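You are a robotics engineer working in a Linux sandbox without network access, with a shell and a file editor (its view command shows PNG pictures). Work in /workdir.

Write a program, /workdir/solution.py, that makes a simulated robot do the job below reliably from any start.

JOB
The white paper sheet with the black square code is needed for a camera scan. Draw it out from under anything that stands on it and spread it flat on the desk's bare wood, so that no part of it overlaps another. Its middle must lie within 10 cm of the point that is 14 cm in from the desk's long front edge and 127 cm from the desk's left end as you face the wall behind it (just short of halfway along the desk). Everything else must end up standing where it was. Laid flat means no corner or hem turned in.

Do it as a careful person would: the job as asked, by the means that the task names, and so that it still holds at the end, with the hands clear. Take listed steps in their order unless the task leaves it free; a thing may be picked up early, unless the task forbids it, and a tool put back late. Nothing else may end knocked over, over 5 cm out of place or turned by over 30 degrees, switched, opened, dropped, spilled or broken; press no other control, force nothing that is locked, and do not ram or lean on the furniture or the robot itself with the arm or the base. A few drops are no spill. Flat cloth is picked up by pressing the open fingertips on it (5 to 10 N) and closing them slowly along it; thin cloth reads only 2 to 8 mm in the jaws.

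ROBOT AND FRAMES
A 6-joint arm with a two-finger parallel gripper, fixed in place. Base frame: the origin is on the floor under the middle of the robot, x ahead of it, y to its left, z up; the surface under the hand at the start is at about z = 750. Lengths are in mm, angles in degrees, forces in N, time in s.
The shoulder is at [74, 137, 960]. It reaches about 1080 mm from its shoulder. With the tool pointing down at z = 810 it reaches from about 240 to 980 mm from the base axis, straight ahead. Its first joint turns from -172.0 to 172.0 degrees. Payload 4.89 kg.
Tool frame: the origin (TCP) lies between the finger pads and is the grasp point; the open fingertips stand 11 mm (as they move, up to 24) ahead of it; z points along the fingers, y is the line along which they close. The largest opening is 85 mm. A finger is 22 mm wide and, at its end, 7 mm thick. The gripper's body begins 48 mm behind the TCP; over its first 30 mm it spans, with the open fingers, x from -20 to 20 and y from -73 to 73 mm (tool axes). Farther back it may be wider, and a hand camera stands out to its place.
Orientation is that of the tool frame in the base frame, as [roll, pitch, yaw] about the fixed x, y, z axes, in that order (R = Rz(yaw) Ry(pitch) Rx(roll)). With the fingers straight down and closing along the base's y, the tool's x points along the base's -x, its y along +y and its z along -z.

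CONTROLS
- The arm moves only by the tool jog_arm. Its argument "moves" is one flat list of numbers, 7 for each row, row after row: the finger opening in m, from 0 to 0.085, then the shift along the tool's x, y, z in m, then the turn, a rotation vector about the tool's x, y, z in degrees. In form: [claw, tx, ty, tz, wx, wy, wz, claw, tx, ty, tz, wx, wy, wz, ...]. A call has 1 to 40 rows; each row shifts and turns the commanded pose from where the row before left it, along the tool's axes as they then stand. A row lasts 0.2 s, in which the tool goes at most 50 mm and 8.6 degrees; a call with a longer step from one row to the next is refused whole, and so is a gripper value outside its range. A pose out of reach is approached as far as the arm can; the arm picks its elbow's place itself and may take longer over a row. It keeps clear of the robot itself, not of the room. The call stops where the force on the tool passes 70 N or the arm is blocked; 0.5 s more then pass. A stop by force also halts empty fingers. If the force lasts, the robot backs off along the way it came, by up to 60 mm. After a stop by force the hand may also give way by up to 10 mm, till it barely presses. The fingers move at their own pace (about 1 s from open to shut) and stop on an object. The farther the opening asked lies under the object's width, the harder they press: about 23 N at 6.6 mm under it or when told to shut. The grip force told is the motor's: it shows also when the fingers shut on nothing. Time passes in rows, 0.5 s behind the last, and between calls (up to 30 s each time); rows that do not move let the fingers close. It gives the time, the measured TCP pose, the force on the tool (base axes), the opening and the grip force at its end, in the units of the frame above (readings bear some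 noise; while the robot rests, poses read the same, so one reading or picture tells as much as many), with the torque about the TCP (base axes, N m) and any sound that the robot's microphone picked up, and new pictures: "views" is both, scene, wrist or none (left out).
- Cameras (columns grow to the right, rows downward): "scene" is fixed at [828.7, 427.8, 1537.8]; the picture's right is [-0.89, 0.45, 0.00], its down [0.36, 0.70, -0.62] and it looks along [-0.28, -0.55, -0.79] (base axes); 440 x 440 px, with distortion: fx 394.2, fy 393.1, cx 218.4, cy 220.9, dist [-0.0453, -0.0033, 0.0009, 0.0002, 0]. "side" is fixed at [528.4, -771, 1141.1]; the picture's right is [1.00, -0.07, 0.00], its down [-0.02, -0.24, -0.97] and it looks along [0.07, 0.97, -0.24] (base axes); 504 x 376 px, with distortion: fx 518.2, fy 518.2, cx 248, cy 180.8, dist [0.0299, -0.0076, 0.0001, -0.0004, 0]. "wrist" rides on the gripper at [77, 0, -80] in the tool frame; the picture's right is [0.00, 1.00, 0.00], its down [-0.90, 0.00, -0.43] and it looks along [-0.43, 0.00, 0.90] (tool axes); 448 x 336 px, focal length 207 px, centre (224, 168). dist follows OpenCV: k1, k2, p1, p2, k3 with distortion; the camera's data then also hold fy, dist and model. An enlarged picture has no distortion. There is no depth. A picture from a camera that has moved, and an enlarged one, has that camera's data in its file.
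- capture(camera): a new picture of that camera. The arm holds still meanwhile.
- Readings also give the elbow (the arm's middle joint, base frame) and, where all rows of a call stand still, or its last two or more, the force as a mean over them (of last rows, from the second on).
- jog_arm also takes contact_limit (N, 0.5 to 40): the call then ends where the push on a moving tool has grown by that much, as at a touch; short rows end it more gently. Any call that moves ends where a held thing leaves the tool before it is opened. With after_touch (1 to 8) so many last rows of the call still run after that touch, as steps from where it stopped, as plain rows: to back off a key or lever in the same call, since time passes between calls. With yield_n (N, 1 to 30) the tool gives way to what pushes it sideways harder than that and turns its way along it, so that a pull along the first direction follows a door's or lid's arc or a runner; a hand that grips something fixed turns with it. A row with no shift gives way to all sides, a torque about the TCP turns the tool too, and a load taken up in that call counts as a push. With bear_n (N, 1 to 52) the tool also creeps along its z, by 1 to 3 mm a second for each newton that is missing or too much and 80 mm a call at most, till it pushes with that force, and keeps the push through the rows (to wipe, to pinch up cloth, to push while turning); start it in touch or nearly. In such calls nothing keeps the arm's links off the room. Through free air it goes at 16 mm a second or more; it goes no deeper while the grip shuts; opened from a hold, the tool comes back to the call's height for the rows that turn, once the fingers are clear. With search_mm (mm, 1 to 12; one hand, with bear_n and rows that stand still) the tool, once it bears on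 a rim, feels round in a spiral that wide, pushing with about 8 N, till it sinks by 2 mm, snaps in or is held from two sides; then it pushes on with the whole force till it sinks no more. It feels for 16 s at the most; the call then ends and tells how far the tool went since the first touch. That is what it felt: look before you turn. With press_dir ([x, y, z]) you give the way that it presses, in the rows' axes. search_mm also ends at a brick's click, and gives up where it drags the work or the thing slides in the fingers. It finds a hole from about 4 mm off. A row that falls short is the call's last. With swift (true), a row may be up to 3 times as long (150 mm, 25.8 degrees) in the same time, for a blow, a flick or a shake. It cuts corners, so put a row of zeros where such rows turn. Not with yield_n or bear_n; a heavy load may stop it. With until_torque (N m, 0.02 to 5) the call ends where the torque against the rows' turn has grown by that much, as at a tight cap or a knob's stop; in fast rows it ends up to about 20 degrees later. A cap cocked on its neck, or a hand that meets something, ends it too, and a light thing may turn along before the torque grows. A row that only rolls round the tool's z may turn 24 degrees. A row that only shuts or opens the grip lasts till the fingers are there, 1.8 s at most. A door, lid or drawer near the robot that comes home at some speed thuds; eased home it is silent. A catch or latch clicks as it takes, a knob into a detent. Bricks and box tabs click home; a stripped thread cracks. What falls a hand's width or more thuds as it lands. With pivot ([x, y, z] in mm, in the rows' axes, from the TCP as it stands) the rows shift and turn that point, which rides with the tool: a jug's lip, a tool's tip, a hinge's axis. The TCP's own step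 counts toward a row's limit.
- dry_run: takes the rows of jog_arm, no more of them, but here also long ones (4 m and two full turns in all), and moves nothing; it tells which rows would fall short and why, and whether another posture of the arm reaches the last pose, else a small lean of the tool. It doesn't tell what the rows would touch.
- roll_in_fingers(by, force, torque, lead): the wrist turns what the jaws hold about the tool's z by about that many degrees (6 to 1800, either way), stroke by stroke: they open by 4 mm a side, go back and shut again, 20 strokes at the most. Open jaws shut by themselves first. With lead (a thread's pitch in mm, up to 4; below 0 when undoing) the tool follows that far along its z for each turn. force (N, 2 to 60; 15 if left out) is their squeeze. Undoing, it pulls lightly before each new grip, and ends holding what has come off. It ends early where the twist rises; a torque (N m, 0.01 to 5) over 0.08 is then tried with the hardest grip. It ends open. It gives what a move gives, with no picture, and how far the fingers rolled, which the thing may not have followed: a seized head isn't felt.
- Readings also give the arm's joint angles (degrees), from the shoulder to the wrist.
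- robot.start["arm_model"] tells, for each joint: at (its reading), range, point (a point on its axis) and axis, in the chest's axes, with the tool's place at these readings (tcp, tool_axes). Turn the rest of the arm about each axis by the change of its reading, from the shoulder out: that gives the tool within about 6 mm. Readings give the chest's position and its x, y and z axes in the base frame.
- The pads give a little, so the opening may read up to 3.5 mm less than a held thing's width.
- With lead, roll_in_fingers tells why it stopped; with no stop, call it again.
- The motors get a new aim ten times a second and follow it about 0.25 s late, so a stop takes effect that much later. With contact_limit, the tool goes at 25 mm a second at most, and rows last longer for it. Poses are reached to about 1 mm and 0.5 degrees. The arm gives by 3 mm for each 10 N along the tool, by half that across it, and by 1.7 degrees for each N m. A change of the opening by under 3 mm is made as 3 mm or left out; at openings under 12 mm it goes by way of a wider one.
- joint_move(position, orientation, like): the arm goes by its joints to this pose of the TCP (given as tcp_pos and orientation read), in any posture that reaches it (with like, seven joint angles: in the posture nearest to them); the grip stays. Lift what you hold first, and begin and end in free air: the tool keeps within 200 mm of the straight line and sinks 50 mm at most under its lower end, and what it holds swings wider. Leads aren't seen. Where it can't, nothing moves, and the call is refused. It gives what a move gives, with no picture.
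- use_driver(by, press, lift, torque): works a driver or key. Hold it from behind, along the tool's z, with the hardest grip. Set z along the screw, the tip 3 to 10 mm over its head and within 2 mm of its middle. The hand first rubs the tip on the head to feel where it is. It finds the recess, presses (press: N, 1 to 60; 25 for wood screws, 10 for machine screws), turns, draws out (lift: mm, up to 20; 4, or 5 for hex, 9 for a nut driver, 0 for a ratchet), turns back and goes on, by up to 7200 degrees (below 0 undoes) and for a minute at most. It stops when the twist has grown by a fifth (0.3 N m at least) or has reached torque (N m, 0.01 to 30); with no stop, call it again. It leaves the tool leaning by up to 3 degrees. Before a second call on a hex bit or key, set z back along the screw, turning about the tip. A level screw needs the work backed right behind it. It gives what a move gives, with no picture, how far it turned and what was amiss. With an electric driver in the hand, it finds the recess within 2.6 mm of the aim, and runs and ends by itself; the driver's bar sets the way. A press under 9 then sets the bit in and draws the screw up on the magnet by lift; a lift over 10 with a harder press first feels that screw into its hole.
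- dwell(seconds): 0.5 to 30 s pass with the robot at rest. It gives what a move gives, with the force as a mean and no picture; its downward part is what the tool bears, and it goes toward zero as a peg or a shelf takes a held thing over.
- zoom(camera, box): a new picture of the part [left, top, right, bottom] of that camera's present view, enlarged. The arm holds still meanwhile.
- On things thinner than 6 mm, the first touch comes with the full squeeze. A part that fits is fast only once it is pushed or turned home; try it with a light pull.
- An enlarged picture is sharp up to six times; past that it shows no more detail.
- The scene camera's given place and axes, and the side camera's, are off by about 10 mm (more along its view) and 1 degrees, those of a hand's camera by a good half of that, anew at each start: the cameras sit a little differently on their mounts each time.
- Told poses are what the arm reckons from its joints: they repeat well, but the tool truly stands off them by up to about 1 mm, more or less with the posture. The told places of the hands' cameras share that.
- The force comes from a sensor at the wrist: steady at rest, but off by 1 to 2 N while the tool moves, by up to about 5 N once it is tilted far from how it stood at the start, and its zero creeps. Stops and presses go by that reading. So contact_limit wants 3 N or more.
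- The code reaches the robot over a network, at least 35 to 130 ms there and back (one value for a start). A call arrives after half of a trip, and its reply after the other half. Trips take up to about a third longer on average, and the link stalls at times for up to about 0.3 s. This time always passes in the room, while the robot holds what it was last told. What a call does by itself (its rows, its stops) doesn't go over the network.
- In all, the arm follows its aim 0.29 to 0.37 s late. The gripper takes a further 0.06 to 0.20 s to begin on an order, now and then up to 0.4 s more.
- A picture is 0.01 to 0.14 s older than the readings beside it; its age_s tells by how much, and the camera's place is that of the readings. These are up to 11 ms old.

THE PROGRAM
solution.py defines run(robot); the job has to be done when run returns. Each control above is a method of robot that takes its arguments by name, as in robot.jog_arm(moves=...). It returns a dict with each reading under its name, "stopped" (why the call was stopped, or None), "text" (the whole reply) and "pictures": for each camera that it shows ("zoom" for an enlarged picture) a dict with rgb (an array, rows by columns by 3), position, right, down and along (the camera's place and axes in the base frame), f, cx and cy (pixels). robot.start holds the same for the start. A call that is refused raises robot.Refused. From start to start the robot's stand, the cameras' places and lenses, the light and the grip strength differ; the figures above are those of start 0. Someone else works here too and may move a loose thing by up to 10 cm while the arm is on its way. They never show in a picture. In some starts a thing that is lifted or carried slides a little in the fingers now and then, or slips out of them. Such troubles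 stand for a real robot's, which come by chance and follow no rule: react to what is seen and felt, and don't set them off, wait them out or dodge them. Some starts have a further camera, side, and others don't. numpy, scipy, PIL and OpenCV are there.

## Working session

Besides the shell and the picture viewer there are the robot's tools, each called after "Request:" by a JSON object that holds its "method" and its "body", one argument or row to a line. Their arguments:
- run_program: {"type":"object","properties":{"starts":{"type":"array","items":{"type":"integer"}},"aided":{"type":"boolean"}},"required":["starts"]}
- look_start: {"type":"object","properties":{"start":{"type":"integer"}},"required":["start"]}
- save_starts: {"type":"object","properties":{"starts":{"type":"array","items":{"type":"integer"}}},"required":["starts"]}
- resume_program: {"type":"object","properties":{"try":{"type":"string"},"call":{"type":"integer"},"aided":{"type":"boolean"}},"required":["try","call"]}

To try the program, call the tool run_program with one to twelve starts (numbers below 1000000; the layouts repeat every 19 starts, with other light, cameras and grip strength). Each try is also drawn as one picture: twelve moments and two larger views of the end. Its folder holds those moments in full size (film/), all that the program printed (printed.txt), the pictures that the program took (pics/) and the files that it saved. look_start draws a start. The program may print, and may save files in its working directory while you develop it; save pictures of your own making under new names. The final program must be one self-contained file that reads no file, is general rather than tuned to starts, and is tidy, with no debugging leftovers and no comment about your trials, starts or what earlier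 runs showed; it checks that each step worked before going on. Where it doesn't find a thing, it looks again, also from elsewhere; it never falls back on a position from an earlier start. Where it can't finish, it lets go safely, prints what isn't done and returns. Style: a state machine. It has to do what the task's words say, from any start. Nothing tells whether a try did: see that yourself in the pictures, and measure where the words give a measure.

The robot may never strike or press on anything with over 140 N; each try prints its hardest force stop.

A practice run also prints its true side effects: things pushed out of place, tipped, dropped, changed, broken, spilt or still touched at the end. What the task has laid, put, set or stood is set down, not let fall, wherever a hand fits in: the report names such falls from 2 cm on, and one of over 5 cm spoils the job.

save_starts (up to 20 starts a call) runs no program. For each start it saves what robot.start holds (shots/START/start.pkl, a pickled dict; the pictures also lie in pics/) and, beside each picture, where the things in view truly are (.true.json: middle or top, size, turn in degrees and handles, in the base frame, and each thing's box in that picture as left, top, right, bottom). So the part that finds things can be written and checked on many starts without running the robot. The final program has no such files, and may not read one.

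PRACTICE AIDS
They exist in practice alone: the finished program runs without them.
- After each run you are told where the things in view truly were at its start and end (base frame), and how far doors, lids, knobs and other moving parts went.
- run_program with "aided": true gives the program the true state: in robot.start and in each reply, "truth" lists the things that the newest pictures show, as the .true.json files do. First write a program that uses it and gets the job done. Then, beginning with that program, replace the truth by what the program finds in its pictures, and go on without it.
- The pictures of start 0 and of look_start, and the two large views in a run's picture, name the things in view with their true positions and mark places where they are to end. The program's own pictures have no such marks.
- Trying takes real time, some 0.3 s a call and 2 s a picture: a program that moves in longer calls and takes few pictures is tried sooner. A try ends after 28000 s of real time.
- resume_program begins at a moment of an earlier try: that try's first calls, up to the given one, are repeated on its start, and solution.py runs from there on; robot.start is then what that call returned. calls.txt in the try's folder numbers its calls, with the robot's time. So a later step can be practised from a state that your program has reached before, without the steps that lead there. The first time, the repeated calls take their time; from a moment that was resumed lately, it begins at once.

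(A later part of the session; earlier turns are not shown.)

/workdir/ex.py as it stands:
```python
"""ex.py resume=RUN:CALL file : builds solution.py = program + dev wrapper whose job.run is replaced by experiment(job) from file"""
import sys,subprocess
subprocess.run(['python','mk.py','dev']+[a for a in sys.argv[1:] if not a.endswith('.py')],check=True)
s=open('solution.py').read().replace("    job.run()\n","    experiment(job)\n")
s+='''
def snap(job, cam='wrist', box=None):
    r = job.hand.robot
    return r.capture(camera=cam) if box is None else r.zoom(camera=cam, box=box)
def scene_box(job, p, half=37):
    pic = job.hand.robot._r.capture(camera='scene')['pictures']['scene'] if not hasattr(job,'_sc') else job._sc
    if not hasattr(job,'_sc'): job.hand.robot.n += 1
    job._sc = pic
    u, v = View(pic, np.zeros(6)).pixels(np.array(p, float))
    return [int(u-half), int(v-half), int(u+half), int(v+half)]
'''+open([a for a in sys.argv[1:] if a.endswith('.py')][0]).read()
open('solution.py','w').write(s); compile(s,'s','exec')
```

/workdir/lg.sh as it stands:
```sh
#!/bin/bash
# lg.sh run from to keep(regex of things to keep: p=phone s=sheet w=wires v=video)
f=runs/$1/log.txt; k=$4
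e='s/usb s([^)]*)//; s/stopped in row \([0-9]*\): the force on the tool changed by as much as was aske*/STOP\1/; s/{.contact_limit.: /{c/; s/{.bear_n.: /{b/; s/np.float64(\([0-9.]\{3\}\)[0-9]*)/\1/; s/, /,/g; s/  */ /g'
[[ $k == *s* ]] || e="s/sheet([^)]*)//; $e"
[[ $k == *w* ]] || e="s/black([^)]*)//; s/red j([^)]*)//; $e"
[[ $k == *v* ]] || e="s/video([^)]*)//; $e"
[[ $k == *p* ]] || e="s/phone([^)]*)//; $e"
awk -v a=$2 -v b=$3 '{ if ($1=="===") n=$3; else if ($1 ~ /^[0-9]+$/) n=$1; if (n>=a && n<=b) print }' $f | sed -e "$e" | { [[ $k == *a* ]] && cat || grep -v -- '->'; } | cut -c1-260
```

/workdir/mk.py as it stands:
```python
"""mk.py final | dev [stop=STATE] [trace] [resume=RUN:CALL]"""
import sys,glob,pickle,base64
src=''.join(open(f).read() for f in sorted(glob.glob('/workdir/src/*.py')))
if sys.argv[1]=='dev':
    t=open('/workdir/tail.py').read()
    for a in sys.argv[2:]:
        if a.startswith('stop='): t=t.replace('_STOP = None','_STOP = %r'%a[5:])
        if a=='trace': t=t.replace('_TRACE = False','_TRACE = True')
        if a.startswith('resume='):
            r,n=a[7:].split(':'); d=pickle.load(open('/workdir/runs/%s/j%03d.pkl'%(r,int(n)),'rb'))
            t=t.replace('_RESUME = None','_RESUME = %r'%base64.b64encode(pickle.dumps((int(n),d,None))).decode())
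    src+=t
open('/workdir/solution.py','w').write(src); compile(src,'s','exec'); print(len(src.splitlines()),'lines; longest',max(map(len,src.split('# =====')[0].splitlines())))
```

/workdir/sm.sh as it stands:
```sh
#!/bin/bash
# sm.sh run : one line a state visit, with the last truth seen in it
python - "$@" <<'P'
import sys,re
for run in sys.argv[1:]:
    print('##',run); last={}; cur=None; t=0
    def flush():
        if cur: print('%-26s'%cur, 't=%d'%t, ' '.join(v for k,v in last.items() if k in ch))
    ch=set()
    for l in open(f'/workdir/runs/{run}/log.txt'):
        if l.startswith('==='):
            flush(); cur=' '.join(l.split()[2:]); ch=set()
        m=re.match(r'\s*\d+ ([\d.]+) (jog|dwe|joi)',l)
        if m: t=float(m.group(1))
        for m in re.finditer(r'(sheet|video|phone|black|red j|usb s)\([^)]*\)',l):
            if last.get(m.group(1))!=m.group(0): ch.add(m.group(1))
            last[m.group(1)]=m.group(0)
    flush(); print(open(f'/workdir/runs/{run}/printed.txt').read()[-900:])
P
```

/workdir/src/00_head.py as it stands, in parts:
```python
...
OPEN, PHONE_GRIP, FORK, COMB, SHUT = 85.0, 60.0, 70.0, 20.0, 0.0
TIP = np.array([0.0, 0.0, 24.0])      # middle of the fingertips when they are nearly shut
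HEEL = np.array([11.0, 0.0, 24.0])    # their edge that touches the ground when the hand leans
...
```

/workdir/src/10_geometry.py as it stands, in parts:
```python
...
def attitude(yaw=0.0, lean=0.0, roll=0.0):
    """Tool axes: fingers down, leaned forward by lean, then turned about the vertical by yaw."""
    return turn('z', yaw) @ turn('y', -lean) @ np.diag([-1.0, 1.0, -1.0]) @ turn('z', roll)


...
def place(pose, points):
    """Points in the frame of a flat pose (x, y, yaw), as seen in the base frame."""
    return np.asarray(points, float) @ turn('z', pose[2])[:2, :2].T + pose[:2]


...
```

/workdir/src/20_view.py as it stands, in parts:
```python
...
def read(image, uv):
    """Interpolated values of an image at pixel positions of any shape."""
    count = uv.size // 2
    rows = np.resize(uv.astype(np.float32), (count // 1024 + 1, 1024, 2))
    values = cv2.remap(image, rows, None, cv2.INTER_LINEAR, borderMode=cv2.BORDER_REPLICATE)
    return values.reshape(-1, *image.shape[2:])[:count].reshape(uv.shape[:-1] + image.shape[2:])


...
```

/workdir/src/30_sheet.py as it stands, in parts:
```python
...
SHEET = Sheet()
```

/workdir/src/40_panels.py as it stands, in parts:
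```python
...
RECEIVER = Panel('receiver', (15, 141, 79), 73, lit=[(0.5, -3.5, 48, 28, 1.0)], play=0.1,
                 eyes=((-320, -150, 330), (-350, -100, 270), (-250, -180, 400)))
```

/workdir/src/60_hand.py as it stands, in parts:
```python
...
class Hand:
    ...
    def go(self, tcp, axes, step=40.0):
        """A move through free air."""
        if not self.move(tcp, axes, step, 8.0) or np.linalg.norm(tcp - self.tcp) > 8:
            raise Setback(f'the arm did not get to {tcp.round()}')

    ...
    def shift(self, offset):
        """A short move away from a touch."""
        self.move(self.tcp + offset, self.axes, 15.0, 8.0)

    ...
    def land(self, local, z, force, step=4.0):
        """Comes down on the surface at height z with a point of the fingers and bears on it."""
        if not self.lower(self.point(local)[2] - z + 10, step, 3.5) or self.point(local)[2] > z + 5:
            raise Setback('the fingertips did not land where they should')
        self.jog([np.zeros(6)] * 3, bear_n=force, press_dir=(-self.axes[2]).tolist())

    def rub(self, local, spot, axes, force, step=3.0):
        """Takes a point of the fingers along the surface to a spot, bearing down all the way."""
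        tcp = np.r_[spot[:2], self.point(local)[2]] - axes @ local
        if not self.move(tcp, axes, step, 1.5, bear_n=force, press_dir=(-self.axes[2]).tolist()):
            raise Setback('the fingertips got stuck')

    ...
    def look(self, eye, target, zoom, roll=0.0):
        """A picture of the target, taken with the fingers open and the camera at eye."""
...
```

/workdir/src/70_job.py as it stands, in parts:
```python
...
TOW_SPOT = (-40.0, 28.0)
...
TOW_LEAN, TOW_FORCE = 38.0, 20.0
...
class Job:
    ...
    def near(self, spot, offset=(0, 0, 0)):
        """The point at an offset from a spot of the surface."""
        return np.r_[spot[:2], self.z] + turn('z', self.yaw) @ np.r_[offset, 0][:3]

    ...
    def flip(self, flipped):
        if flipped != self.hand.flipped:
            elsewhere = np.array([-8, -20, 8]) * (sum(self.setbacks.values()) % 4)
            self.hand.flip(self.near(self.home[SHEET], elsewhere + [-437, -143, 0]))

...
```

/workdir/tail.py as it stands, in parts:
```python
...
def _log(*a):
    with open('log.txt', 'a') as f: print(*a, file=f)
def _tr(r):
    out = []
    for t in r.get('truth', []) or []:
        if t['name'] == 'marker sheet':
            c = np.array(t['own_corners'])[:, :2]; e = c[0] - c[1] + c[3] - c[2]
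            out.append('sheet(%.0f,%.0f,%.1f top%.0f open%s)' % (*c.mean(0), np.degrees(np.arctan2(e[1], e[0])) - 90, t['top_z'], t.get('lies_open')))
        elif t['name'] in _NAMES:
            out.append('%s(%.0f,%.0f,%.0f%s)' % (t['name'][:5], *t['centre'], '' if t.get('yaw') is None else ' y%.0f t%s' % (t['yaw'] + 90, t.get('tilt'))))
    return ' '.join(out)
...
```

```bash
cd /workdir; python - <<'P'
s=open('tail.py').read()
s=s.replace("""out.append('sheet(%.0f,%.0f,%.1f top%.0f open%s)' % (*c.mean(0), np.degrees(np.arctan2(e[1], e[0])) - 90, t['top_z'], t.get('lies_open')))""",
"""out.append('sheet(%.0f,%.0f,%.1f top%.0f c0=%.0f%s)' % (*c.mean(0), np.degrees(np.arctan2(e[1], e[0])) - 90, t['top_z'], t['own_corners'][0][2], '' if t.get('lies_open') == 1 else ' open%s' % t.get('lies_open')))""")
open('tail.py','w').write(s)
P
cat > e1.py <<'P'
def experiment(job):
    hand = job.hand
    job.flip(False)
    home = job.home[RECEIVER]
    spot = job.near(home, TOW_SPOT)
    axes = attitude(job.yaw, TOW_LEAN)
    hand.claw = SHUT
    for offset, step in (((-210, -100, 125), 40), ((-90, -5, 35), 30), ((0, 0, 17), 20)):
        hand.go(job.near(spot, offset) - axes @ HEEL, axes, step)
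    hand.land(HEEL, job.z, 7)
    for k, f in enumerate((7, 7, 10, 10, 13, 13, 16, 16)):
        hand.rub(HEEL, job.near(spot, (-10 * k - 10, 1.2 * k)), axes, f, step=2.0)
    hand.shift([0, 0, 20]); snap(job)
P
ls runs/023_start1/j*; python ex.py trace resume=023_start1:60 e1.py
```

```text
runs/023_start1/j000.pkl
runs/023_start1/j002.pkl
runs/023_start1/j015.pkl
runs/023_start1/j019.pkl
runs/023_start1/j025.pkl
runs/023_start1/j058.pkl
runs/023_start1/j060.pkl
runs/023_start1/j076.pkl
runs/023_start1/j085.pkl
runs/023_start1/j087.pkl
runs/023_start1/j089.pkl
runs/023_start1/j102.pkl
runs/023_start1/j116.pkl
runs/023_start1/j128.pkl
runs/023_start1/j138.pkl
runs/023_start1/j148.pkl
runs/023_start1/j158.pkl
runs/023_start1/j168.pkl
runs/023_start1/j170.pkl
runs/023_start1/j180.pkl
runs/023_start1/j186.pkl
runs/023_start1/j192.pkl
runs/023_start1/j198.pkl
runs/023_start1/j204.pkl
runs/023_start1/j210.pkl
runs/023_start1/j216.pkl
runs/023_start1/j226.pkl
runs/023_start1/j236.pkl
runs/023_start1/j246.pkl
runs/023_start1/j256.pkl
runs/023_start1/j266.pkl
runs/023_start1/j276.pkl
runs/023_start1/j286.pkl
runs/023_start1/j296.pkl
runs/023_start1/j306.pkl
runs/023_start1/j316.pkl
runs/023_start1/j326.pkl
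runs/023_start1/j336.pkl
runs/023_start1/j346.pkl
runs/023_start1/j356.pkl
runs/023_start1/j366.pkl
runs/023_start1/j376.pkl
runs/023_start1/j386.pkl
runs/023_start1/j396.pkl
runs/023_start1/j406.pkl
runs/023_start1/j423.pkl
runs/023_start1/j453.pkl
runs/023_start1/j469.pkl
runs/023_start1/j479.pkl
runs/023_start1/j485.pkl
runs/023_start1/j491.pkl
runs/023_start1/j497.pkl
runs/023_start1/j503.pkl
runs/023_start1/j509.pkl
1157 lines; longest 113
```

Request:
{"method": "resume_program", "body": {
  "try": "023_start1",
  "call": 60,
  "aided": true
}}

```text
start 1: the program ran to its end; ended at 136 s after 18 calls; force stops 0; side effects: phone was pushed out of place; picture: runs/033_start1/film.png
truly, at the start (base frame, mm): marker sheet middle [917.0, -37.0, 753.0], its own corners [[877.0, 140.0, 753.0], [763.0, -134.0, 753.0], [957.0, -215.0, 753.0], [1071.0, 60.0, 754.0]], 100% lying open; desk front strip top [600.0, -420.0, 750.0], turned -90.0 degrees
truly, at the end (base frame, mm): marker sheet middle [914.0, -37.0, 753.0], its own corners [[873.0, 140.0, 754.0], [760.0, -135.0, 753.0], [955.0, -215.0, 753.0], [1067.0, 60.0, 753.0]], 100% lying open; desk front strip top [600.0, -420.0, 750.0], turned -90.0 degrees; usb stick middle [843.0, 195.0, 758.0], turned -4.0 degrees; video receiver middle [935.0, 72.0, 793.0], turned -89.0 degrees; receiver record button middle [920.0, 10.0, 771.0], slid to -0.0 (shut 0.0, open 1.0); receiver channel button middle [924.0, 10.0, 784.0], slid to -0.0 (shut 0.0, open 1.0); receiver band button middle [928.0, 10.0, 798.0], slid to -0.0 (shut 0.0, open 1.0); receiver power button middle [937.0, 10.0, 825.0], slid to -0.0 (shut 0.0, open 1.0); receiver stand middle [975.0, 73.0, 770.0], turned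 to 58.0 degrees (shut 0.0, open 58.0); outer whip aerial middle [958.0, 108.0, 877.0], turned to -0.1 degrees (shut 0.0, open 75.0); inner whip aerial middle [959.0, 31.0, 875.0], turned to -0.0 degrees (shut 0.0, open 75.0); black jumper wire middle [1006.0, -24.0, 754.0]; red jumper wire middle [1017.0, -26.0, 754.0]; aisle side heavy motor middle [658.0, 298.0, 860.0], turned to 0.0 degrees (shut 0.0, open 360.0); propeller nut middle [658.0, 298.0, 907.0], turned -90.0 degrees; heavy drone middle [1019.0, 325.0, 952.0], turned -90.0 degrees
truly, parts that move: aisle side small motor turns from 0 (shut) to 360 (open) degrees: 0 at the start, 0 to 0 on the way, -0 at the end; battery strap turns from 0 (shut) to 150 (open) degrees: -0 at the start, -0 to -0 on the way, -0 at the end; receiver power button slides from 0 (shut) to 1 (open) mm: -0 at the start, -0 to -0 on the way, -0 at the end; outer small motor turns from 0 (shut) to 360 (open) degrees: -0 at the start, -0 to -0 on the way, -0 at the end; phone stand turns from 0 (shut) to 44 (open) degrees: 44 at the start, 43.8 to 44 on the way, 43.9 at the end; inner whip aerial turns from 0 (shut) to 75 (open) degrees: -0 at the start, -0 to -0 on the way, -0 at the end; receiver channel button slides from 0 (shut) to 1 (open) mm: -0 at the start, -0 to -0 on the way, -0 at the end; outer whip aerial turns from 0 (shut) to 75 (open) degrees: -0 at the start, -0.1 to -0 on the way, -0.1 at the end
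```

```bash
cd /workdir; ./lg.sh $(ls runs | tail -1) 64 100 sv | cut -c1-200
```

```text
 64 113.4 jog [680.9,-0.4,905.4] [179.9,37.8,179.9] F [-0.9,-0.4,2.7] op 0.0 29.9 
 65 115.2 jog [800.8,93.7,815.3] [-179.7,38.1,-179.8] F [-0.3,-0.4,2.1] op 0.0 30.5 
 66 116.9 jog [891.6,98.7,796.9] [179.8,38.0,179.9] F [-1.0,-0.7,2.5] op 0.0 29.3 
 67 118.8 jog [891.5,98.7,779.6] [179.8,38.1,179.9] F [0.1,-0.7,2.9] op 0.0 30.0 {c3.5} STOP7 sheet(917,-37,-22.6 top754 c0=753) video(938,72,793 y1 t73) 
 68 120.1 jog [891.5,98.7,779.5] [179.8,38.2,179.9] F [-0.5,-0.7,6.3] op 0.0 30.1 {b7} sheet(917,-37,-22.6 top754 c0=753) video(938,72,793 y1 t73) 
 69 122.0 jog [881.6,98.5,779.1] [179.7,38.5,179.9] F [2.9,-0.3,6.6] op 0.0 29.7 {b7} sheet(916,-38,-22.2 top759 c0=754) video(938,72,793 y1 t73) 
 70 123.8 jog [871.7,99.3,779.4] [180.0,38.1,-179.9] F [3.7,-0.8,7.7] op 0.0 29.7 {b7} sheet(916,-38,-22.4 top761 c0=755) video(937,72,793 y1 t73) 
 71 125.7 jog [862.7,100.7,779.3] [-179.9,38.4,-179.9] F [6.5,-1.5,10.9] op 0.0 29.5 {b10} sheet(915,-38,-22.2 top760 c0=755) video(936,72,793 y1 t73) 
 72 127.6 jog [849.6,102.2,779.1] [-179.9,37.8,180.0] F [5.6,-1.8,8.9] op 0.0 29.5 {b10} sheet(914,-38,-22.2 top760 c0=753) video(935,72,793 y1 t73) 
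 73 129.3 jog [840.9,104.0,778.9] [-179.9,38.0,179.9] F [5.9,-1.5,12.8] op 0.0 26.9 {b13} sheet(914,-38,-22.2 top754 c0=754) video(935,72,793 y1 t73) 
 74 131.2 jog [831.6,105.1,778.8] [180.0,38.0,179.9] F [5.4,-1.5,11.3] op 0.0 27.1 {b13} sheet(914,-38,-22.2 top754 c0=754) video(935,72,793 y1 t73) 
 75 133.0 jog [821.1,105.4,778.8] [180.0,38.3,179.9] F [7.2,-1.3,15.1] op 0.0 27.0 {b16} sheet(914,-38,-22.2 top754 c0=754) video(935,72,793 y1 t73) 
 76 134.9 jog [811.1,107.0,778.7] [180.0,37.8,-179.8] F [6.5,-2.5,14.0] op 0.0 26.3 {b16} sheet(914,-38,-22.2 top754 c0=754) video(935,72,793 y1 t73) 
 77 136.0 jog [807.9,107.6,791.4] [179.6,36.8,180.0] F [-0.5,-0.4,2.1] op 0.0 29.7 
 78 capture sheet(914,-38,-22.2 top754 c0=754) video(935,72,793 y1 t73) 
```

```bash
cd /workdir; sed -n '1,2p;176,180p' runs/032_start1/calls.txt; cat > e1.py <<'P'
def experiment(job):
    hand = job.hand
    sheet = job.seen[SHEET]
    _log('sheet', sheet)
    def side():
        c = job.near(place(sheet, (-90, 120)))
        hand.look(job.near(c, (-20, -260, 130)), c, 2.5)
    axes = attitude(job.yaw)
    def press(local, f):
        spot = place(sheet, local)
        hand.claw = SHUT
        hand.go(job.near(spot, (0, 0, 60)), axes, 20)
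        hand.land(TIP, job.z, f)
        hand.shift([0, 0, 30]); snap(job)
        _log('pressed', local, f)
    hand.claw = SHUT
    hand.go(job.near(place(sheet, (-70, 115)), (0, 0, 200)), axes)
    for local in ((-70, 115), (-90, 135), (-90, 110), (-90, 85), (-65, 135)):
        press(local, 20)
    hand.go(job.near(place(sheet, (-70, 115)), (0, 0, 200)), axes)
    hand.look(job.near(sheet, (-170, 0, 400)), job.near(place(sheet, (-70, 110))), 4)
P
python ex.py trace resume=032_start1:178 e1.py
```

```text
1 2.3 s jog_arm
2 2.3 s capture
176 317.5 s zoom
177 318.8 s jog_arm
178 318.9 s zoom
179 320.9 s jog_arm
180 321.0 s zoom
1157 lines; longest 113
```

Request:
{"method": "resume_program", "body": {
  "try": "032_start1",
  "call": 178,
  "aided": true
}}

```text
start 1: the program ran to its end; ended at 360 s after 30 calls; force stops 0; side effects: phone was pushed out of place; picture: runs/034_start1/film.png
truly, at the start (base frame, mm): marker sheet middle [917.0, -37.0, 753.0], its own corners [[877.0, 140.0, 753.0], [763.0, -134.0, 753.0], [957.0, -215.0, 753.0], [1071.0, 60.0, 754.0]], 100% lying open; desk front strip top [600.0, -420.0, 750.0], turned -90.0 degrees
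truly, at the end (base frame, mm): marker sheet middle [611.0, -130.0, 751.0], its own corners [[505.0, 17.0, 755.0], [507.0, -280.0, 750.0], [717.0, -278.0, 750.0], [714.0, 19.0, 750.0]], 100% lying open; desk front strip top [600.0, -420.0, 750.0], turned -90.0 degrees; lock nut middle [856.0, -206.0, 877.0], turned -90.0 degrees; phone middle [699.0, -375.0, 825.0], turned -93.0 degrees; aisle side propeller middle [850.0, -190.0, 870.0], turned -90.0 degrees; aisle side small motor middle [856.0, -206.0, 857.0], turned to -0.0 degrees (shut 0.0, open 360.0); propeller nut middle [658.0, 298.0, 907.0], turned -90.0 degrees
truly, parts that move: inner whip aerial turns from 0 (shut) to 75 (open) degrees: -0.1 at the start, -0.2 to -0.1 on the way, -0.2 at the end; outer whip aerial turns from 0 (shut) to 75 (open) degrees: -0.1 at the start, -0.2 to -0.1 on the way, -0.2 at the end; aisle side small motor turns from 0 (shut) to 360 (open) degrees: -0 at the start, -0 to -0 on the way, -0 at the end; receiver stand turns from 0 (shut) to 58 (open) degrees: 58 at the start, 53.3 to 58 on the way, 58 at the end; aisle side heavy motor turns from 0 (shut) to 360 (open) degrees: 0 at the start, 0 to 0 on the way, 0 at the end; phone stand turns from 0 (shut) to 44 (open) degrees: 43.9 at the start, 43.9 to 43.9 on the way, 43.9 at the end; inner heavy motor turns from 0 (shut) to 360 (open) degrees: 0 at the start, 0 to 0 on the way, 0 at the end; inner small motor turns from 0 (shut) to 360 (open) degrees: -0 at the start, -0 to -0 on the way, -0 at the end
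```

```bash
cd /workdir; r=$(ls runs | tail -1); grep -v "jog.*[0-9]  *$" runs/$r/log.txt | sed 's/video([^)]*)//; s/usb s([^)]*)//; s/phone([^)]*)//; s/stopped in row.*was ask[a-z]*//' | cut -c1-200
```

```text
sheet [ 610.9 -129.9    0.1]
182 326.8 jog [541.6, -15.7, 775.0] [-180.0, 0.3, 179.9] F [0.1, 0.2, 1.3] op 0.0 29.6 {'contact_limit': 3.5}   sheet(611,-130,0.7 top758 c0=751)   
183 328.1 jog [541.8, -15.8, 774.9] [-180.0, 0.3, 179.9] F [0.6, 0.3, 8.8] op 0.0 30.0 {'bear_n': 20}   sheet(611,-130,0.7 top758 c0=751)   
185 capture sheet(612,-130,0.6 top758 c0=755)   
pressed (-70, 115) 20
187 333.5 jog [521.4, 4.4, 774.8] [180.0, -0.2, 179.9] F [0.4, 0.0, -0.2] op 0.0 29.3 {'contact_limit': 3.5}   sheet(611,-130,0.7 top754 c0=750)   
188 334.8 jog [521.8, 4.4, 774.7] [-179.9, 0.0, 179.9] F [2.5, -0.6, 6.9] op 0.0 28.9 {'bear_n': 20}   sheet(612,-130,0.5 top754 c0=750)   
190 capture sheet(611,-130,0.4 top758 c0=755)   
pressed (-90, 135) 20
192 340.3 jog [522.1, -20.4, 774.9] [-179.9, -0.2, 179.9] F [0.2, 0.2, 0.3] op 0.0 29.7 {'contact_limit': 3.5}   sheet(612,-130,0.5 top754 c0=753)   
193 341.6 jog [521.9, -20.2, 774.7] [-179.8, 0.0, 179.9] F [2.3, -1.8, 13.5] op 0.0 29.4 {'bear_n': 20}   sheet(612,-130,0.5 top754 c0=753)   
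195 capture sheet(611,-130,0.4 top758 c0=755)   
pressed (-90, 110) 20
197 347.1 jog [521.7, -45.1, 775.0] [180.0, 0.3, -179.6] F [0.5, 0.3, 1.6] op 0.0 29.6 {'contact_limit': 3.5}   sheet(611,-130,0.5 top755 c0=754)   
198 348.4 jog [521.5, -45.2, 774.8] [180.0, 0.4, -179.6] F [-5.9, 3.6, 29.8] op 0.0 29.3 {'bear_n': 20}   sheet(611,-130,0.5 top755 c0=754)   
200 capture sheet(611,-130,0.5 top758 c0=755)   
pressed (-90, 85) 20
202 354.1 jog [546.0, 5.0, 775.1] [179.9, -0.2, 179.9] F [0.5, 0.0, 0.2] op 0.0 29.6 {'contact_limit': 3.5}   sheet(611,-130,0.5 top759 c0=755)   
203 355.4 jog [546.1, 4.9, 775.0] [179.9, 0.0, 180.0] F [-2.9, 2.6, 22.8] op 0.0 29.7 {'bear_n': 20}   sheet(611,-131,0.5 top759 c0=754)   
205 capture sheet(611,-130,0.5 top758 c0=755)   
pressed (-65, 135) 20
208 zoom sheet(611,-130,0.5 top758 c0=755) 
```

```bash
cd /workdir; python mk.py dev trace
```

```text
1157 lines; longest 113
```

Request:
{"method": "run_program", "body": {
  "starts": [0,2,4,5,7,8],
  "aided": true
}}

```text
start 0: the program ran to its end; ended at 451 s after 258 calls; force stops 0; side effects: receiver stand was changed; picture: runs/035_start0/film.png
truly, at the start (base frame, mm): marker sheet middle [917.0, 63.0, 753.0], its own corners [[877.0, 240.0, 753.0], [763.0, -34.0, 753.0], [957.0, -115.0, 753.0], [1071.0, 159.0, 754.0]], 100% lying open; desk front strip top [600.0, -320.0, 750.0], turned -90.0 degrees; lock nut middle [857.0, -106.0, 877.0], turned -90.0 degrees; aisle side propeller middle [851.0, -90.0, 870.0], turned -90.0 degrees; aisle side small motor middle [857.0, -106.0, 857.0], turned to 0.0 degrees (shut 0.0, open 360.0); propeller nut middle [659.0, 397.0, 907.0], turned -90.0 degrees; aisle side heavy motor middle [659.0,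 397.0, 860.0], turned to -0.0 degrees (shut 0.0, open 360.0); phone middle [930.0, 24.0, 828.0], turned -93.0 degrees; inner whip aerial middle [962.0, 131.0, 875.0], turned to -0.0 degrees (shut 0.0, open 75.0); outer whip aerial middle [961.0, 207.0, 877.0], turned to -0.0 degrees (shut 0.0, open 75.0); video receiver middle [938.0, 172.0, 793.0], turned -89.0 degrees; usb stick middle [844.0, 294.0, 758.0], turned -4.0 degrees; phone stand middle [965.0, 22.0, 784.0], turned to 44.0 degrees (shut 0.0, open 44.0); propeller nut middle [1035.0, 64.0, 911.0], turned -90.0 degrees; inner heavy motor middle [1035.0, 64.0, 864.0], turned to -0.0 degrees (shut 0.0, open 360.0); cream flight battery middle [984.0, -91.0, 881.0], turned -90.0 degrees
truly, at the end (base frame, mm): marker sheet middle [612.0, -26.0, 750.0], its own corners [[506.0, 122.0, 750.0], [507.0, -175.0, 750.0], [717.0, -174.0, 750.0], [716.0, 122.0, 750.0]], 100% lying open; lock nut middle [856.0, -106.0, 877.0], turned -90.0 degrees; aisle side propeller middle [850.0, -90.0, 870.0], turned -90.0 degrees; aisle side small motor middle [856.0, -106.0, 857.0], turned to -0.0 degrees (shut 0.0, open 360.0); inner whip aerial middle [929.0, 121.0, 877.0], turned to -0.2 degrees (shut 0.0, open 75.0); phone middle [932.0, 28.0, 828.0], turned -93.0 degrees; receiver power button middle [923.0, 101.0, 823.0], slid to -0.0 (shut 0.0, open 1.0); outer whip aerial middle [927.0, 198.0, 879.0], turned to -0.2 degrees (shut 0.0, open 75.0); receiver search button middle [923.0, 101.0, 809.0], slid to -0.0 (shut 0.0, open 1.0); receiver band button middle [923.0, 101.0, 795.0], slid to -0.0 (shut 0.0, open 1.0); receiver channel button middle [923.0, 101.0, 780.0], slid to -0.0 (shut 0.0, open 1.0); propeller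 nut middle [1034.0, 64.0, 911.0], turned -90.0 degrees; receiver record button middle [923.0, 101.0, 766.0], slid to -0.0 (shut 0.0, open 1.0); video receiver middle [930.0, 163.0, 792.0], turned -88.0 degrees; phone stand middle [966.0, 27.0, 784.0], turned to 43.7 degrees (shut 0.0, open 44.0); cream flight battery middle [984.0, -90.0, 881.0], turned -90.0 degrees
truly, parts that move: aisle side small motor turns from 0 (shut) to 360 (open) degrees: 0 at the start, 0 to 0 on the way, -0 at the end; aisle side heavy motor turns from 0 (shut) to 360 (open) degrees: -0 at the start, -0 to -0 on the way, 0 at the end; inner whip aerial turns from 0 (shut) to 75 (open) degrees: -0 at the start, -0.2 to -0 on the way, -0.2 at the end; outer whip aerial turns from 0 (shut) to 75 (open) degrees: -0 at the start, -0.2 to -0 on the way, -0.2 at the end; phone stand turns from 0 (shut) to 44 (open) degrees: 44 at the start, 43.7 to 44 on the way, 43.7 at the end; inner heavy motor turns from 0 (shut) to 360 (open) degrees: -0 at the start, -0 to -0 on the way, 0 at the end; battery strap turns from 0 (shut) to 150 (open) degrees: -0 at the start, -0 to -0 on the way, -0 at the end; outer small motor turns from 0 (shut) to 360 (open) degrees: -0 at the start, -0 to -0 on the way, -0 at the end
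Setback in putting the receiver back: the receiver is not in sight.
Setback in putting the receiver back: the receiver is not in sight.
Setback in putting the receiver back: the receiver is not in sight.
Setback in putting the receiver back: the receiver is not in sight.
Setback in putting the receiver back: the receiver is not in sight.
Setback in putting the receiver back: the receiver is not in sight.
Not done: putting the receiver back (the receiver is not in sight).
Not done: drawing the last corner from under the receiver (it needs putting the receiver back).
Not done: laying the sheet flat in its place (it needs drawing the last corner from under the receiver).

start 2: the program ran to its end; ended at 418 s after 245 calls; force stops 0; side effects: none; picture: runs/035_start2/film.png
truly, at the start (base frame, mm): marker sheet middle [917.0, 13.0, 753.0], its own corners [[877.0, 190.0, 753.0], [763.0, -84.0, 753.0], [957.0, -165.0, 753.0], [1071.0, 110.0, 754.0]], 100% lying open; desk front strip top [600.0, -370.0, 750.0], turned -90.0 degrees
truly, at the end (base frame, mm): marker sheet middle [613.0, -82.0, 751.0], its own corners [[508.0, 65.0, 758.0], [510.0, -232.0, 750.0], [720.0, -230.0, 750.0], [716.0, 67.0, 750.0]], 100% lying open; desk front strip top [600.0, -370.0, 750.0], turned -90.0 degrees; lock nut middle [856.0, -156.0, 877.0], turned -90.0 degrees; aisle side propeller middle [850.0, -140.0, 870.0], turned -90.0 degrees; aisle side small motor middle [856.0, -156.0, 857.0], turned to -0.0 degrees (shut 0.0, open 360.0); phone middle [931.0, -23.0, 828.0], turned -93.0 degrees; inner whip aerial middle [964.0, 66.0, 875.0], turned to -0.2 degrees (shut 0.0, open 75.0); receiver power button middle [945.0, 45.0, 825.0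], slid to -0.0 (shut 0.0, open 1.0); receiver search button middle [941.0, 45.0, 811.0], slid to -0.0 (shut 0.0, open 1.0); receiver band button middle [938.0, 44.0, 797.0], slid to -0.0 (shut 0.0, open 1.0); outer whip aerial middle [961.0, 142.0, 878.0], turned to -0.2 degrees (shut 0.0, open 75.0); receiver channel button middle [934.0, 44.0, 784.0], slid to -0.0 (shut 0.0, open 1.0); propeller nut middle [1034.0, 14.0, 911.0], turned -90.0 degrees; receiver record button middle [930.0, 44.0, 770.0], slid to -0.0 (shut 0.0, open 1.0); cream flight battery middle [984.0, -140.0, 881.0], turned -90.0 degrees; video receiver middle [942.0, 106.0, 793.0], turned -87.0 degrees
truly, parts that move: aisle side small motor turns from 0 (shut) to 360 (open) degrees: 0 at the start, 0 to 0 on the way, -0 at the end; battery strap turns from 0 (shut) to 150 (open) degrees: -0 at the start, -0 to -0 on the way, -0 at the end; outer small motor turns from 0 (shut) to 360 (open) degrees: -0 at the start, -0 to -0 on the way, -0 at the end; inner whip aerial turns from 0 (shut) to 75 (open) degrees: -0 at the start, -0.2 to -0 on the way, -0.2 at the end; receiver power button slides from 0 (shut) to 1 (open) mm: -0 at the start, -0 to -0 on the way, -0 at the end; receiver search button slides from 0 (shut) to 1 (open) mm: -0 at the start, -0 to -0 on the way, -0 at the end; receiver band button slides from 0 (shut) to 1 (open) mm: -0 at the start, -0 to -0 on the way, -0 at the end; receiver channel button slides from 0 (shut) to 1 (open) mm: -0 at the start, -0 to -0 on the way, -0 at the end
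Setback in putting the receiver back: the receiver is not in sight.
Setback in putting the receiver back: the receiver is not in sight.
Setback in putting the receiver back: the receiver is not in sight.
Done: the sheet lies flat in its place and the other things are back where they were.

start 4: the program ran to its end; ended at 168 s after 125 calls; force stops 0; side effects: phone was pushed out of place; picture: runs/035_start4/film.png
truly, at the start (base frame, mm): marker sheet middle [917.0, -37.0, 753.0], its own corners [[877.0, 140.0, 753.0], [763.0, -134.0, 753.0], [957.0, -215.0, 753.0], [1071.0, 59.0, 754.0]], 100% lying open; desk front strip top [600.0, -420.0, 750.0], turned -90.0 degrees; propeller nut middle [659.0, 297.0, 907.0], turned -90.0 degrees; aisle side heavy motor middle [659.0, 297.0, 860.0], turned to -0.0 degrees (shut 0.0, open 360.0); lock nut middle [857.0, -206.0, 877.0], turned -90.0 degrees; aisle side propeller middle [851.0, -190.0, 870.0], turned -90.0 degrees; usb stick middle [844.0, 194.0, 758.0], turned -4.0 degrees; aisle side small motor middle [857.0, -206.0, 857.0], turned to 0.0 degrees (shut 0.0, open 360.0); inner whip aerial middle [962.0, 31.0, 875.0], turned to -0.0 degrees (shut 0.0, open 75.0); outer whip aerial middle [961.0, 107.0, 877.0], turned to -0.0 degrees (shut 0.0, open 75.0)
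truly, at the end (base frame, mm): marker sheet middle [917.0, -37.0, 753.0], its own corners [[877.0, 140.0, 753.0], [763.0, -134.0, 753.0], [957.0, -215.0, 753.0], [1071.0, 59.0, 753.0]], 100% lying open; desk front strip top [600.0, -420.0, 750.0], turned -90.0 degrees; phone stand middle [733.0, -52.0, 798.0], turned to 44.0 degrees (shut 0.0, open 44.0); phone middle [698.0, -50.0, 754.0], turned -93.0 degrees; lock nut middle [857.0, -206.0, 877.0], turned -90.0 degrees; aisle side propeller middle [851.0, -190.0, 870.0], turned -90.0 degrees; aisle side small motor middle [857.0, -206.0, 857.0], turned to -0.0 degrees (shut 0.0, open 360.0); inner whip aerial middle [962.0, 31.0, 875.0], turned to -0.0 degrees (shut 0.0, open 75.0)
truly, parts that move: aisle side heavy motor turns from 0 (shut) to 360 (open) degrees: -0 at the start, -0 to -0 on the way, -0 at the end; aisle side small motor turns from 0 (shut) to 360 (open) degrees: 0 at the start, 0 to 0 on the way, -0 at the end; inner whip aerial turns from 0 (shut) to 75 (open) degrees: -0 at the start, -0 to -0 on the way, -0 at the end; outer whip aerial turns from 0 (shut) to 75 (open) degrees: -0 at the start, -0 to -0 on the way, -0 at the end; battery strap turns from 0 (shut) to 150 (open) degrees: -0 at the start, -0 to -0 on the way, -0 at the end; phone stand turns from 0 (shut) to 44 (open) degrees: 44 at the start, 42.5 to 44 on the way, 44 at the end; receiver power button slides from 0 (shut) to 1 (open) mm: -0 at the start, -0 to -0 on the way, -0 at the end; receiver search button slides from 0 (shut) to 1 (open) mm: -0 at the start, -0 to -0 on the way, -0 at the end
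The phone has slipped or touched something; taking a new hold.
Setback in setting the phone aside: the phone is not in sight.
Setback in setting the phone aside: the phone is not in sight.
Setback in setting the phone aside: the phone is not in sight.
Setback in setting the phone aside: the phone is not in sight.
Setback in setting the phone aside: the phone is not in sight.
Setback in setting the phone aside: the phone is not in sight.
Setback in putting the phone back: the phone is not in sight.
Setback in putting the phone back: the phone is not in sight.
Setback in putting the phone back: the phone is not in sight.
Setback in putting the phone back: the phone is not in sight.
Setback in putting the phone back: the phone is not in sight.
Setback in putting the phone back: the phone is not in sight.
Not done: setting the phone aside (the phone is not in sight).
Not done: drawing the sheet out (it needs setting the phone aside).
Not done: finding the wires on the sheet (it needs drawing the sheet out).
Not done: putting the wires back (it needs finding the wires on the sheet).
Not done: drawing the last corner from under the receiver (it needs drawing the sheet out).
Not done: laying the sheet flat in its place (it needs drawing the last corner from under the receiver).
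Not done: putting the phone back (the phone is not in sight).

start 5: the program ran to its end; ended at 433 s after 244 calls; force stops 0; side effects: none; picture: runs/035_start5/film.png
truly, at the start (base frame, mm): marker sheet middle [917.0, 13.0, 753.0], its own corners [[877.0, 190.0, 753.0], [763.0, -84.0, 753.0], [957.0, -165.0, 753.0], [1071.0, 109.0, 754.0]], 100% lying open; desk front strip top [600.0, -370.0, 750.0], turned -90.0 degrees
truly, at the end (base frame, mm): marker sheet middle [614.0, -84.0, 750.0], its own corners [[509.0, 65.0, 750.0], [509.0, -232.0, 750.0], [719.0, -233.0, 750.0], [719.0, 64.0, 750.0]], 100% lying open; desk front strip top [600.0, -370.0, 750.0], turned -90.0 degrees; lock nut middle [856.0, -156.0, 877.0], turned -90.0 degrees; aisle side propeller middle [850.0, -140.0, 870.0], turned -90.0 degrees; aisle side small motor middle [856.0, -156.0, 857.0], turned to -0.0 degrees (shut 0.0, open 360.0); phone middle [930.0, -22.0, 828.0], turned -92.0 degrees; inner whip aerial middle [962.0, 68.0, 874.0], turned to -0.3 degrees (shut 0.0, open 75.0); receiver power button middle [940.0, 47.0, 825.0], slid to -0.0 (shut 0.0, open 1.0); receiver search button middle [936.0, 47.0, 811.0], slid to -0.0 (shut 0.0, open 1.0); receiver band button middle [932.0, 47.0, 798.0], slid to -0.0 (shut 0.0, open 1.0); receiver channel button middle [928.0, 47.0, 784.0], slid to -0.0 (shut 0.0, open 1.0); outer whip aerial middle [961.0, 144.0, 877.0], turned to -0.3 degrees (shut 0.0, open 75.0); receiver record button middle [924.0, 47.0, 770.0], slid to -0.0 (shut 0.0, open 1.0); propeller nut middle [1034.0, 14.0, 911.0], turned -90.0 degrees; phone stand middle [965.0, -23.0, 784.0], turned to 44.0 degrees (shut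 0.0, open 44.0); video receiver middle [938.0, 109.0, 793.0], turned -89.0 degrees
truly, parts that move: aisle side small motor turns from 0 (shut) to 360 (open) degrees: 0 at the start, 0 to 0 on the way, -0 at the end; battery strap turns from 0 (shut) to 150 (open) degrees: -0 at the start, -0 to -0 on the way, -0 at the end; phone stand turns from 0 (shut) to 44 (open) degrees: 44 at the start, 43.7 to 44 on the way, 44 at the end; inner whip aerial turns from 0 (shut) to 75 (open) degrees: -0 at the start, -0.3 to -0 on the way, -0.3 at the end; outer small motor turns from 0 (shut) to 360 (open) degrees: -0 at the start, -0 to -0 on the way, -0 at the end; receiver power button slides from 0 (shut) to 1 (open) mm: -0 at the start, -0 to -0 on the way, -0 at the end; receiver search button slides from 0 (shut) to 1 (open) mm: -0 at the start, -0 to -0 on the way, -0 at the end; receiver band button slides from 0 (shut) to 1 (open) mm: -0 at the start, -0 to -0 on the way, -0 at the end
The phone has slipped or touched something; taking a new hold.
Done: the sheet lies flat in its place and the other things are back where they were.

start 7: the program ran to its end; ended at 441 s after 248 calls; force stops 0; side effects: none; picture: runs/035_start7/film.png
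truly, at the start (base frame, mm): marker sheet middle [917.0, -37.0, 753.0], its own corners [[877.0, 140.0, 753.0], [763.0, -134.0, 753.0], [957.0, -215.0, 753.0], [1071.0, 59.0, 754.0]], 100% lying open; desk front strip top [600.0, -420.0, 750.0], turned -90.0 degrees; propeller nut middle [659.0, 297.0, 907.0], turned -90.0 degrees; aisle side heavy motor middle [659.0, 297.0, 860.0], turned to -0.0 degrees (shut 0.0, open 360.0); usb stick middle [844.0, 194.0, 758.0], turned -4.0 degrees; outer whip aerial middle [961.0, 107.0, 877.0], turned to -0.0 degrees (shut 0.0, open 75.0)
truly, at the end (base frame, mm): marker sheet middle [613.0, -131.0, 750.0], its own corners [[508.0, 18.0, 750.0], [508.0, -279.0, 750.0], [718.0, -279.0, 750.0], [718.0, 18.0, 750.0]], 100% lying open; desk front strip top [600.0, -420.0, 750.0], turned -90.0 degrees; lock nut middle [856.0, -206.0, 877.0], turned -90.0 degrees; aisle side propeller middle [850.0, -190.0, 870.0], turned -90.0 degrees; aisle side small motor middle [856.0, -206.0, 857.0], turned to -0.0 degrees (shut 0.0, open 360.0); phone middle [931.0, -72.0, 828.0], turned -93.0 degrees; inner whip aerial middle [962.0, 19.0, 874.0], turned to -0.3 degrees (shut 0.0, open 75.0); receiver power button middle [940.0, -1.0, 825.0], slid to -0.0 (shut 0.0, open 1.0); receiver search button middle [936.0, -1.0, 811.0], slid to -0.0 (shut 0.0, open 1.0); receiver band button middle [932.0, -1.0, 798.0], slid to -0.0 (shut 0.0, open 1.0); receiver channel button middle [928.0, -1.0, 784.0], slid to -0.0 (shut 0.0, open 1.0); outer whip aerial middle [962.0, 96.0, 877.0], turned to -0.3 degrees (shut 0.0, open 75.0); receiver record button middle [924.0, -2.0, 770.0], slid to -0.0 (shut 0.0, open 1.0); propeller nut middle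 [1034.0, -36.0, 911.0], turned -90.0 degrees; phone stand middle [967.0, -74.0, 785.0], turned to 44.0 degrees (shut 0.0, open 44.0); video receiver middle [939.0, 61.0, 793.0], turned -89.0 degrees
truly, parts that move: aisle side heavy motor turns from 0 (shut) to 360 (open) degrees: -0 at the start, -0 to -0 on the way, -0 at the end; outer whip aerial turns from 0 (shut) to 75 (open) degrees: -0 at the start, -0.3 to -0 on the way, -0.3 at the end; aisle side small motor turns from 0 (shut) to 360 (open) degrees: 0 at the start, 0 to 0 on the way, -0 at the end; battery strap turns from 0 (shut) to 150 (open) degrees: -0 at the start, -0 to -0 on the way, -0 at the end; outer small motor turns from 0 (shut) to 360 (open) degrees: -0 at the start, -0 to -0 on the way, 0 at the end; phone stand turns from 0 (shut) to 44 (open) degrees: 44 at the start, 43.7 to 44 on the way, 44 at the end; inner whip aerial turns from 0 (shut) to 75 (open) degrees: -0 at the start, -0.3 to -0 on the way, -0.3 at the end; receiver power button slides from 0 (shut) to 1 (open) mm: -0 at the start, -0 to -0 on the way, -0 at the end
The phone has slipped or touched something; taking a new hold.
Done: the sheet lies flat in its place and the other things are back where they were.

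start 8: the program ran to its end; ended at 495 s after 290 calls; force stops 0; side effects: phone was pushed out of place; picture: runs/035_start8/film.png
truly, at the start (base frame, mm): marker sheet middle [917.0, 13.0, 753.0], its own corners [[877.0, 190.0, 753.0], [763.0, -84.0, 753.0], [957.0, -165.0, 753.0], [1071.0, 109.0, 754.0]], 100% lying open; desk front strip top [600.0, -370.0, 750.0], turned -90.0 degrees; propeller nut middle [659.0, 347.0, 907.0], turned -90.0 degrees; aisle side heavy motor middle [659.0, 347.0, 860.0], turned to -0.0 degrees (shut 0.0, open 360.0); usb stick middle [844.0, 244.0, 758.0], turned -4.0 degrees; outer whip aerial middle [961.0, 157.0, 877.0], turned to -0.0 degrees (shut 0.0, open 75.0); inner whip aerial middle [962.0, 81.0, 875.0], turned to -0.0 degrees (shut 0.0, open 75.0); video receiver middle [938.0, 122.0, 793.0], turned -89.0 degrees; phone middle [930.0, -26.0, 828.0], turned -93.0 degrees; aisle side propeller middle [851.0, -140.0, 870.0], turned -90.0 degrees; aisle side small motor middle [857.0, -156.0, 857.0], turned to 0.0 degrees (shut 0.0, open 360.0); phone stand middle [965.0, -28.0, 784.0], turned to 44.0 degrees (shut 0.0, open 44.0); propeller nut middle [1035.0, 14.0, 911.0], turned -90.0 degrees; heavy drone middle [1020.0, 375.0, 952.0], turned -90.0 degrees
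truly, at the end (base frame, mm): marker sheet middle [613.0, -79.0, 751.0], its own corners [[509.0, 70.0, 751.0], [508.0, -227.0, 750.0], [718.0, -228.0, 750.0], [718.0, 69.0, 750.0]], 100% lying open; desk front strip top [600.0, -370.0, 750.0], turned -90.0 degrees; lock nut middle [856.0, -156.0, 877.0], turned -90.0 degrees; aisle side propeller middle [850.0, -140.0, 870.0], turned -90.0 degrees; aisle side small motor middle [856.0, -156.0, 857.0], turned to -0.0 degrees (shut 0.0, open 360.0); phone stand middle [867.0, -1.0, 801.0], turned to 44.0 degrees (shut 0.0, open 44.0); phone middle [832.0, 1.0, 757.0], turned -94.0 degrees; cream flight battery middle [984.0, -140.0, 881.0], turned -90.0 degrees; battery strap middle [1008.0, -184.0, 901.0], turned to -0.0 degrees (shut 0.0, open 150.0); inner whip aerial middle [967.0, 69.0, 874.0], turned to -0.3 degrees (shut 0.0, open 75.0); propeller nut middle [1034.0, 14.0, 911.0], turned -90.0 degrees; long-legged drone middle [1015.0, -182.0, 828.0], turned -90.0 degrees; inner heavy motor middle [1034.0, 14.0, 864.0], turned to 0.0 degrees (shut 0.0, open 360.0); lock nut middle [958.0, -332.0, 877.0], turned -90.0 degrees; outer whip aerial middle [967.0, 145.0, 877.0], turned to -0.3 degrees (shut 0.0, open 75.0); outer propeller middle [947.0, -343.0, 870.0], turned -90.0 degrees
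truly, parts that move: aisle side heavy motor turns from 0 (shut) to 360 (open) degrees: -0 at the start, -0 to -0 on the way, 0 at the end; outer whip aerial turns from 0 (shut) to 75 (open) degrees: -0 at the start, -0.3 to -0 on the way, -0.3 at the end; inner whip aerial turns from 0 (shut) to 75 (open) degrees: -0 at the start, -0.3 to -0 on the way, -0.3 at the end; aisle side small motor turns from 0 (shut) to 360 (open) degrees: 0 at the start, 0 to 0 on the way, -0 at the end; phone stand turns from 0 (shut) to 44 (open) degrees: 44 at the start, 43.7 to 44 on the way, 44 at the end; battery strap turns from 0 (shut) to 150 (open) degrees: -0 at the start, -0 to -0 on the way, -0 at the end; outer small motor turns from 0 (shut) to 360 (open) degrees: -0 at the start, -0 to -0 on the way, 0 at the end; receiver power button slides from 0 (shut) to 1 (open) mm: -0 at the start, -0 to -0 on the way, -0 at the end
The phone has slipped or touched something; taking a new hold.
The phone has slipped or touched something; taking a new hold.
Setback in putting the phone back: the phone is not in sight.
Setback in putting the phone back: the phone is not in sight.
Setback in putting the phone back: the phone is not in sight.
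Setback in putting the phone back: the phone is not in sight.
Setback in putting the phone back: the phone is not in sight.
Setback in putting the phone back: the phone is not in sight.
Not done: putting the phone back (the phone is not in sight).
```

```bash
cd /workdir; ./lg.sh 035_start4 25 62 p | cut -c1-200; echo; ./sm.sh 035_start8 | cut -c1-170 | grep -v "^Set" | tail -16
```

```text
 25 zoom phone(930,-76,828 y-3 t77)
 mount [-0.4 -0.6 -8.6 0.6 0. 0.2] z 752.1674196581835 yaw 0.05030356873709252 mat [776.4 -85.4 1.7] goal [ 610.7 -126.9 0.1] park [ 696. -371.8 752.2]
=== call 25 PARK_PHONE
 26 38.6 jog [713.8,-76.1,1030.3] [-179.8,18.0,-179.8] F [-0.6,-0.2,0.6] op 85.2 0.0 
 27 zoom phone(930,-76,828 y-3 t77)
 28 41.2 jog [476.4,-179.7,1052.3] [180.0,0.2,179.9] F [0.0,0.1,0.0] op 85.2 0.0 
 29 44.9 joi [616.8,-180.8,1001.7] [179.8,-60.2,0.3] F [-1.8,0.4,3.4] op 85.2 0.0 
 30 47.0 jog [733.1,-63.9,878.9] [-179.3,-77.9,-3.9] F [-2.0,0.7,2.9] op 85.2 0.0 
 31 zoom phone(930,-76,828 y-3 t77) 
 32 49.0 jog [814.2,-69.4,830.6] [-179.1,-77.9,-4.5] F [-2.8,0.9,3.1] op 85.2 0.0 
 33 zoom phone(930,-76,828 y-3 t77) 
 34 54.9 jog [924.5,-75.0,806.7] [-179.2,-77.8,-3.5] F [-3.2,0.9,3.0] op 85.2 0.1 {c6.0} phone(930,-76,828 y-3 t77) 
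 35 56.1 dwe [924.5,-75.2,806.9] [-179.2,-77.9,-3.5] F [-3.2,0.6,3.0] op 85.2 0.0 
 36 57.6 jog [924.4,-75.3,806.9] [-179.2,-77.9,-3.5] F [-3.4,0.2,3.4] op 72.0 30.0 
 37 58.9 jog [925.6,-75.9,818.5] [177.6,-77.8,-0.8] F [-2.5,1.2,1.1] op 72.0 29.7 {c5.0} phone(932,-76,840 y-3 t77) 
 38 60.0 dwe [925.7,-75.9,818.6] [177.6,-77.8,-0.8] F [-2.4,1.1,1.4] op 72.0 30.0 
 39 61.8 jog [925.4,-55.1,819.5] [-178.9,-78.4,-3.8] F [-2.7,0.6,1.1] op 72.0 29.9 {c5.0} phone(931,-55,837 y-3 t76) 
 40 62.9 dwe [925.5,-55.2,819.6] [-179.1,-78.3,-3.7] F [-2.4,0.6,1.5] op 72.0 29.4 
 41 66.6 jog [853.2,-54.4,820.1] [179.1,-77.9,-2.0] F [-1.8,1.1,1.3] op 72.0 29.8 {c5.0} phone(860,-55,831 y-3 t74) 
 42 67.7 dwe [853.2,-54.4,819.6] [179.1,-77.9,-2.0] F [-2.3,1.1,1.3] op 72.0 29.7 
 43 71.1 jog [791.9,-55.5,820.5] [-179.6,-77.7,-3.3] F [-5.3,1.5,6.3] op 72.0 29.5 {c5.0} STOP14 phone(798,-56,831 y-3 t75) 
 44 72.3 dwe [791.9,-55.5,820.6] [-179.7,-77.7,-3.2] F [-5.4,1.2,6.9] op 72.0 29.9 
 45 74.6 jog [791.6,-55.3,820.2] [-179.6,-77.6,-3.3] F [-2.9,1.5,3.0] op 85.2 0.6 
 46 76.5 jog [715.5,-51.0,835.8] [-179.5,-77.7,-3.4] F [-2.5,0.9,2.8] op 85.2 0.0 
 47 78.3 jog [601.8,-45.7,878.1] [179.1,-78.0,-2.1] F [-1.9,1.0,2.8] op 85.2 0.1 
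=== call 47 PARK_PHONE
 48 79.2 jog [602.0,-45.9,877.9] [-178.9,-78.3,-4.0] F [-2.2,1.3,2.5] op 85.2 0.0 
 49 zoom phone(698,-50,754 y-3 t180) 
 50 81.4 jog [617.0,-180.2,1002.4] [-179.7,-60.0,-0.1] F [-2.2,0.5,2.2] op 85.2 0.0 
 51 85.0 joi [477.5,-180.7,1052.0] [180.0,0.1,-180.0] F [-0.6,0.6,-0.3] op 85.2 0.0 
 52 86.8 jog [583.4,-55.6,1029.8] [-179.9,17.5,179.8] F [-0.9,-0.1,0.7] op 85.2 0.2 
 53 zoom phone(698,-50,754 y-3 t180) 
 54 88.5 jog [550.6,-28.1,986.8] [179.7,27.5,173.7] F [-0.5,-0.1,1.9] op 85.2 0.1 
 55 zoom phone(698,-50,754 y-3 t180) 
 56 90.8 jog [579.3,-140.6,1033.9] [179.9,19.7,-159.0] F [-0.5,0.4,1.3] op 85.2 0.1 
 57 zoom phone(698,-50,754 y-3 t180)
=== call 57 PARK_PHONE
 58 93.3 jog [583.8,-56.3,1029.7] [-180.0,17.9,-179.8] F [-0.8,-0.1,1.2] op 85.2 0.1 
 59 zoom phone(698,-50,754 y-3 t180)
 60 95.0 jog [550.5,-28.0,986.5] [179.8,27.2,173.5] F [-1.1,-0.2,1.6] op 85.2 0.0 
 61 zoom phone(698,-50,754 y-3 t180) 
 62 97.4 jog [579.4,-139.9,1033.6] [-180.0,19.8,-159.0] F [-0.6,0.4,1.2] op 85.2 0.1 

201 RETURN_RECEIVER        t=354 
203 FREE_SHEET             t=356 
205 LAY_SHEET              t=379 sheet(614,-79,-0.3 top758 c0=751)
215 LAY_SHEET              t=382 sheet(613,-79,-0.1 top758 c0=751)
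219 RETURN_PHONE           t=445 phone(934,-6,835 y-3 t77) video(945,103,793 y2 t73) black(1007,30,757) red j(1008,26,754)
250 RETURN_PHONE           t=460 phone(832,1,757 y-4 t180) video(944,110,793 y0 t73)
260 RETURN_PHONE           t=466 
266 RETURN_PHONE           t=473 
272 RETURN_PHONE           t=481 
278 RETURN_PHONE           t=488 
284 RETURN_PHONE           t=495 
290 RETURN_PHONE           t=495 
The phone has slipped or touched something; taking a new hold.
The phone has slipped or touched something; taking a new hold.
Not done: putting the phone back (the phone is not in sight).
```

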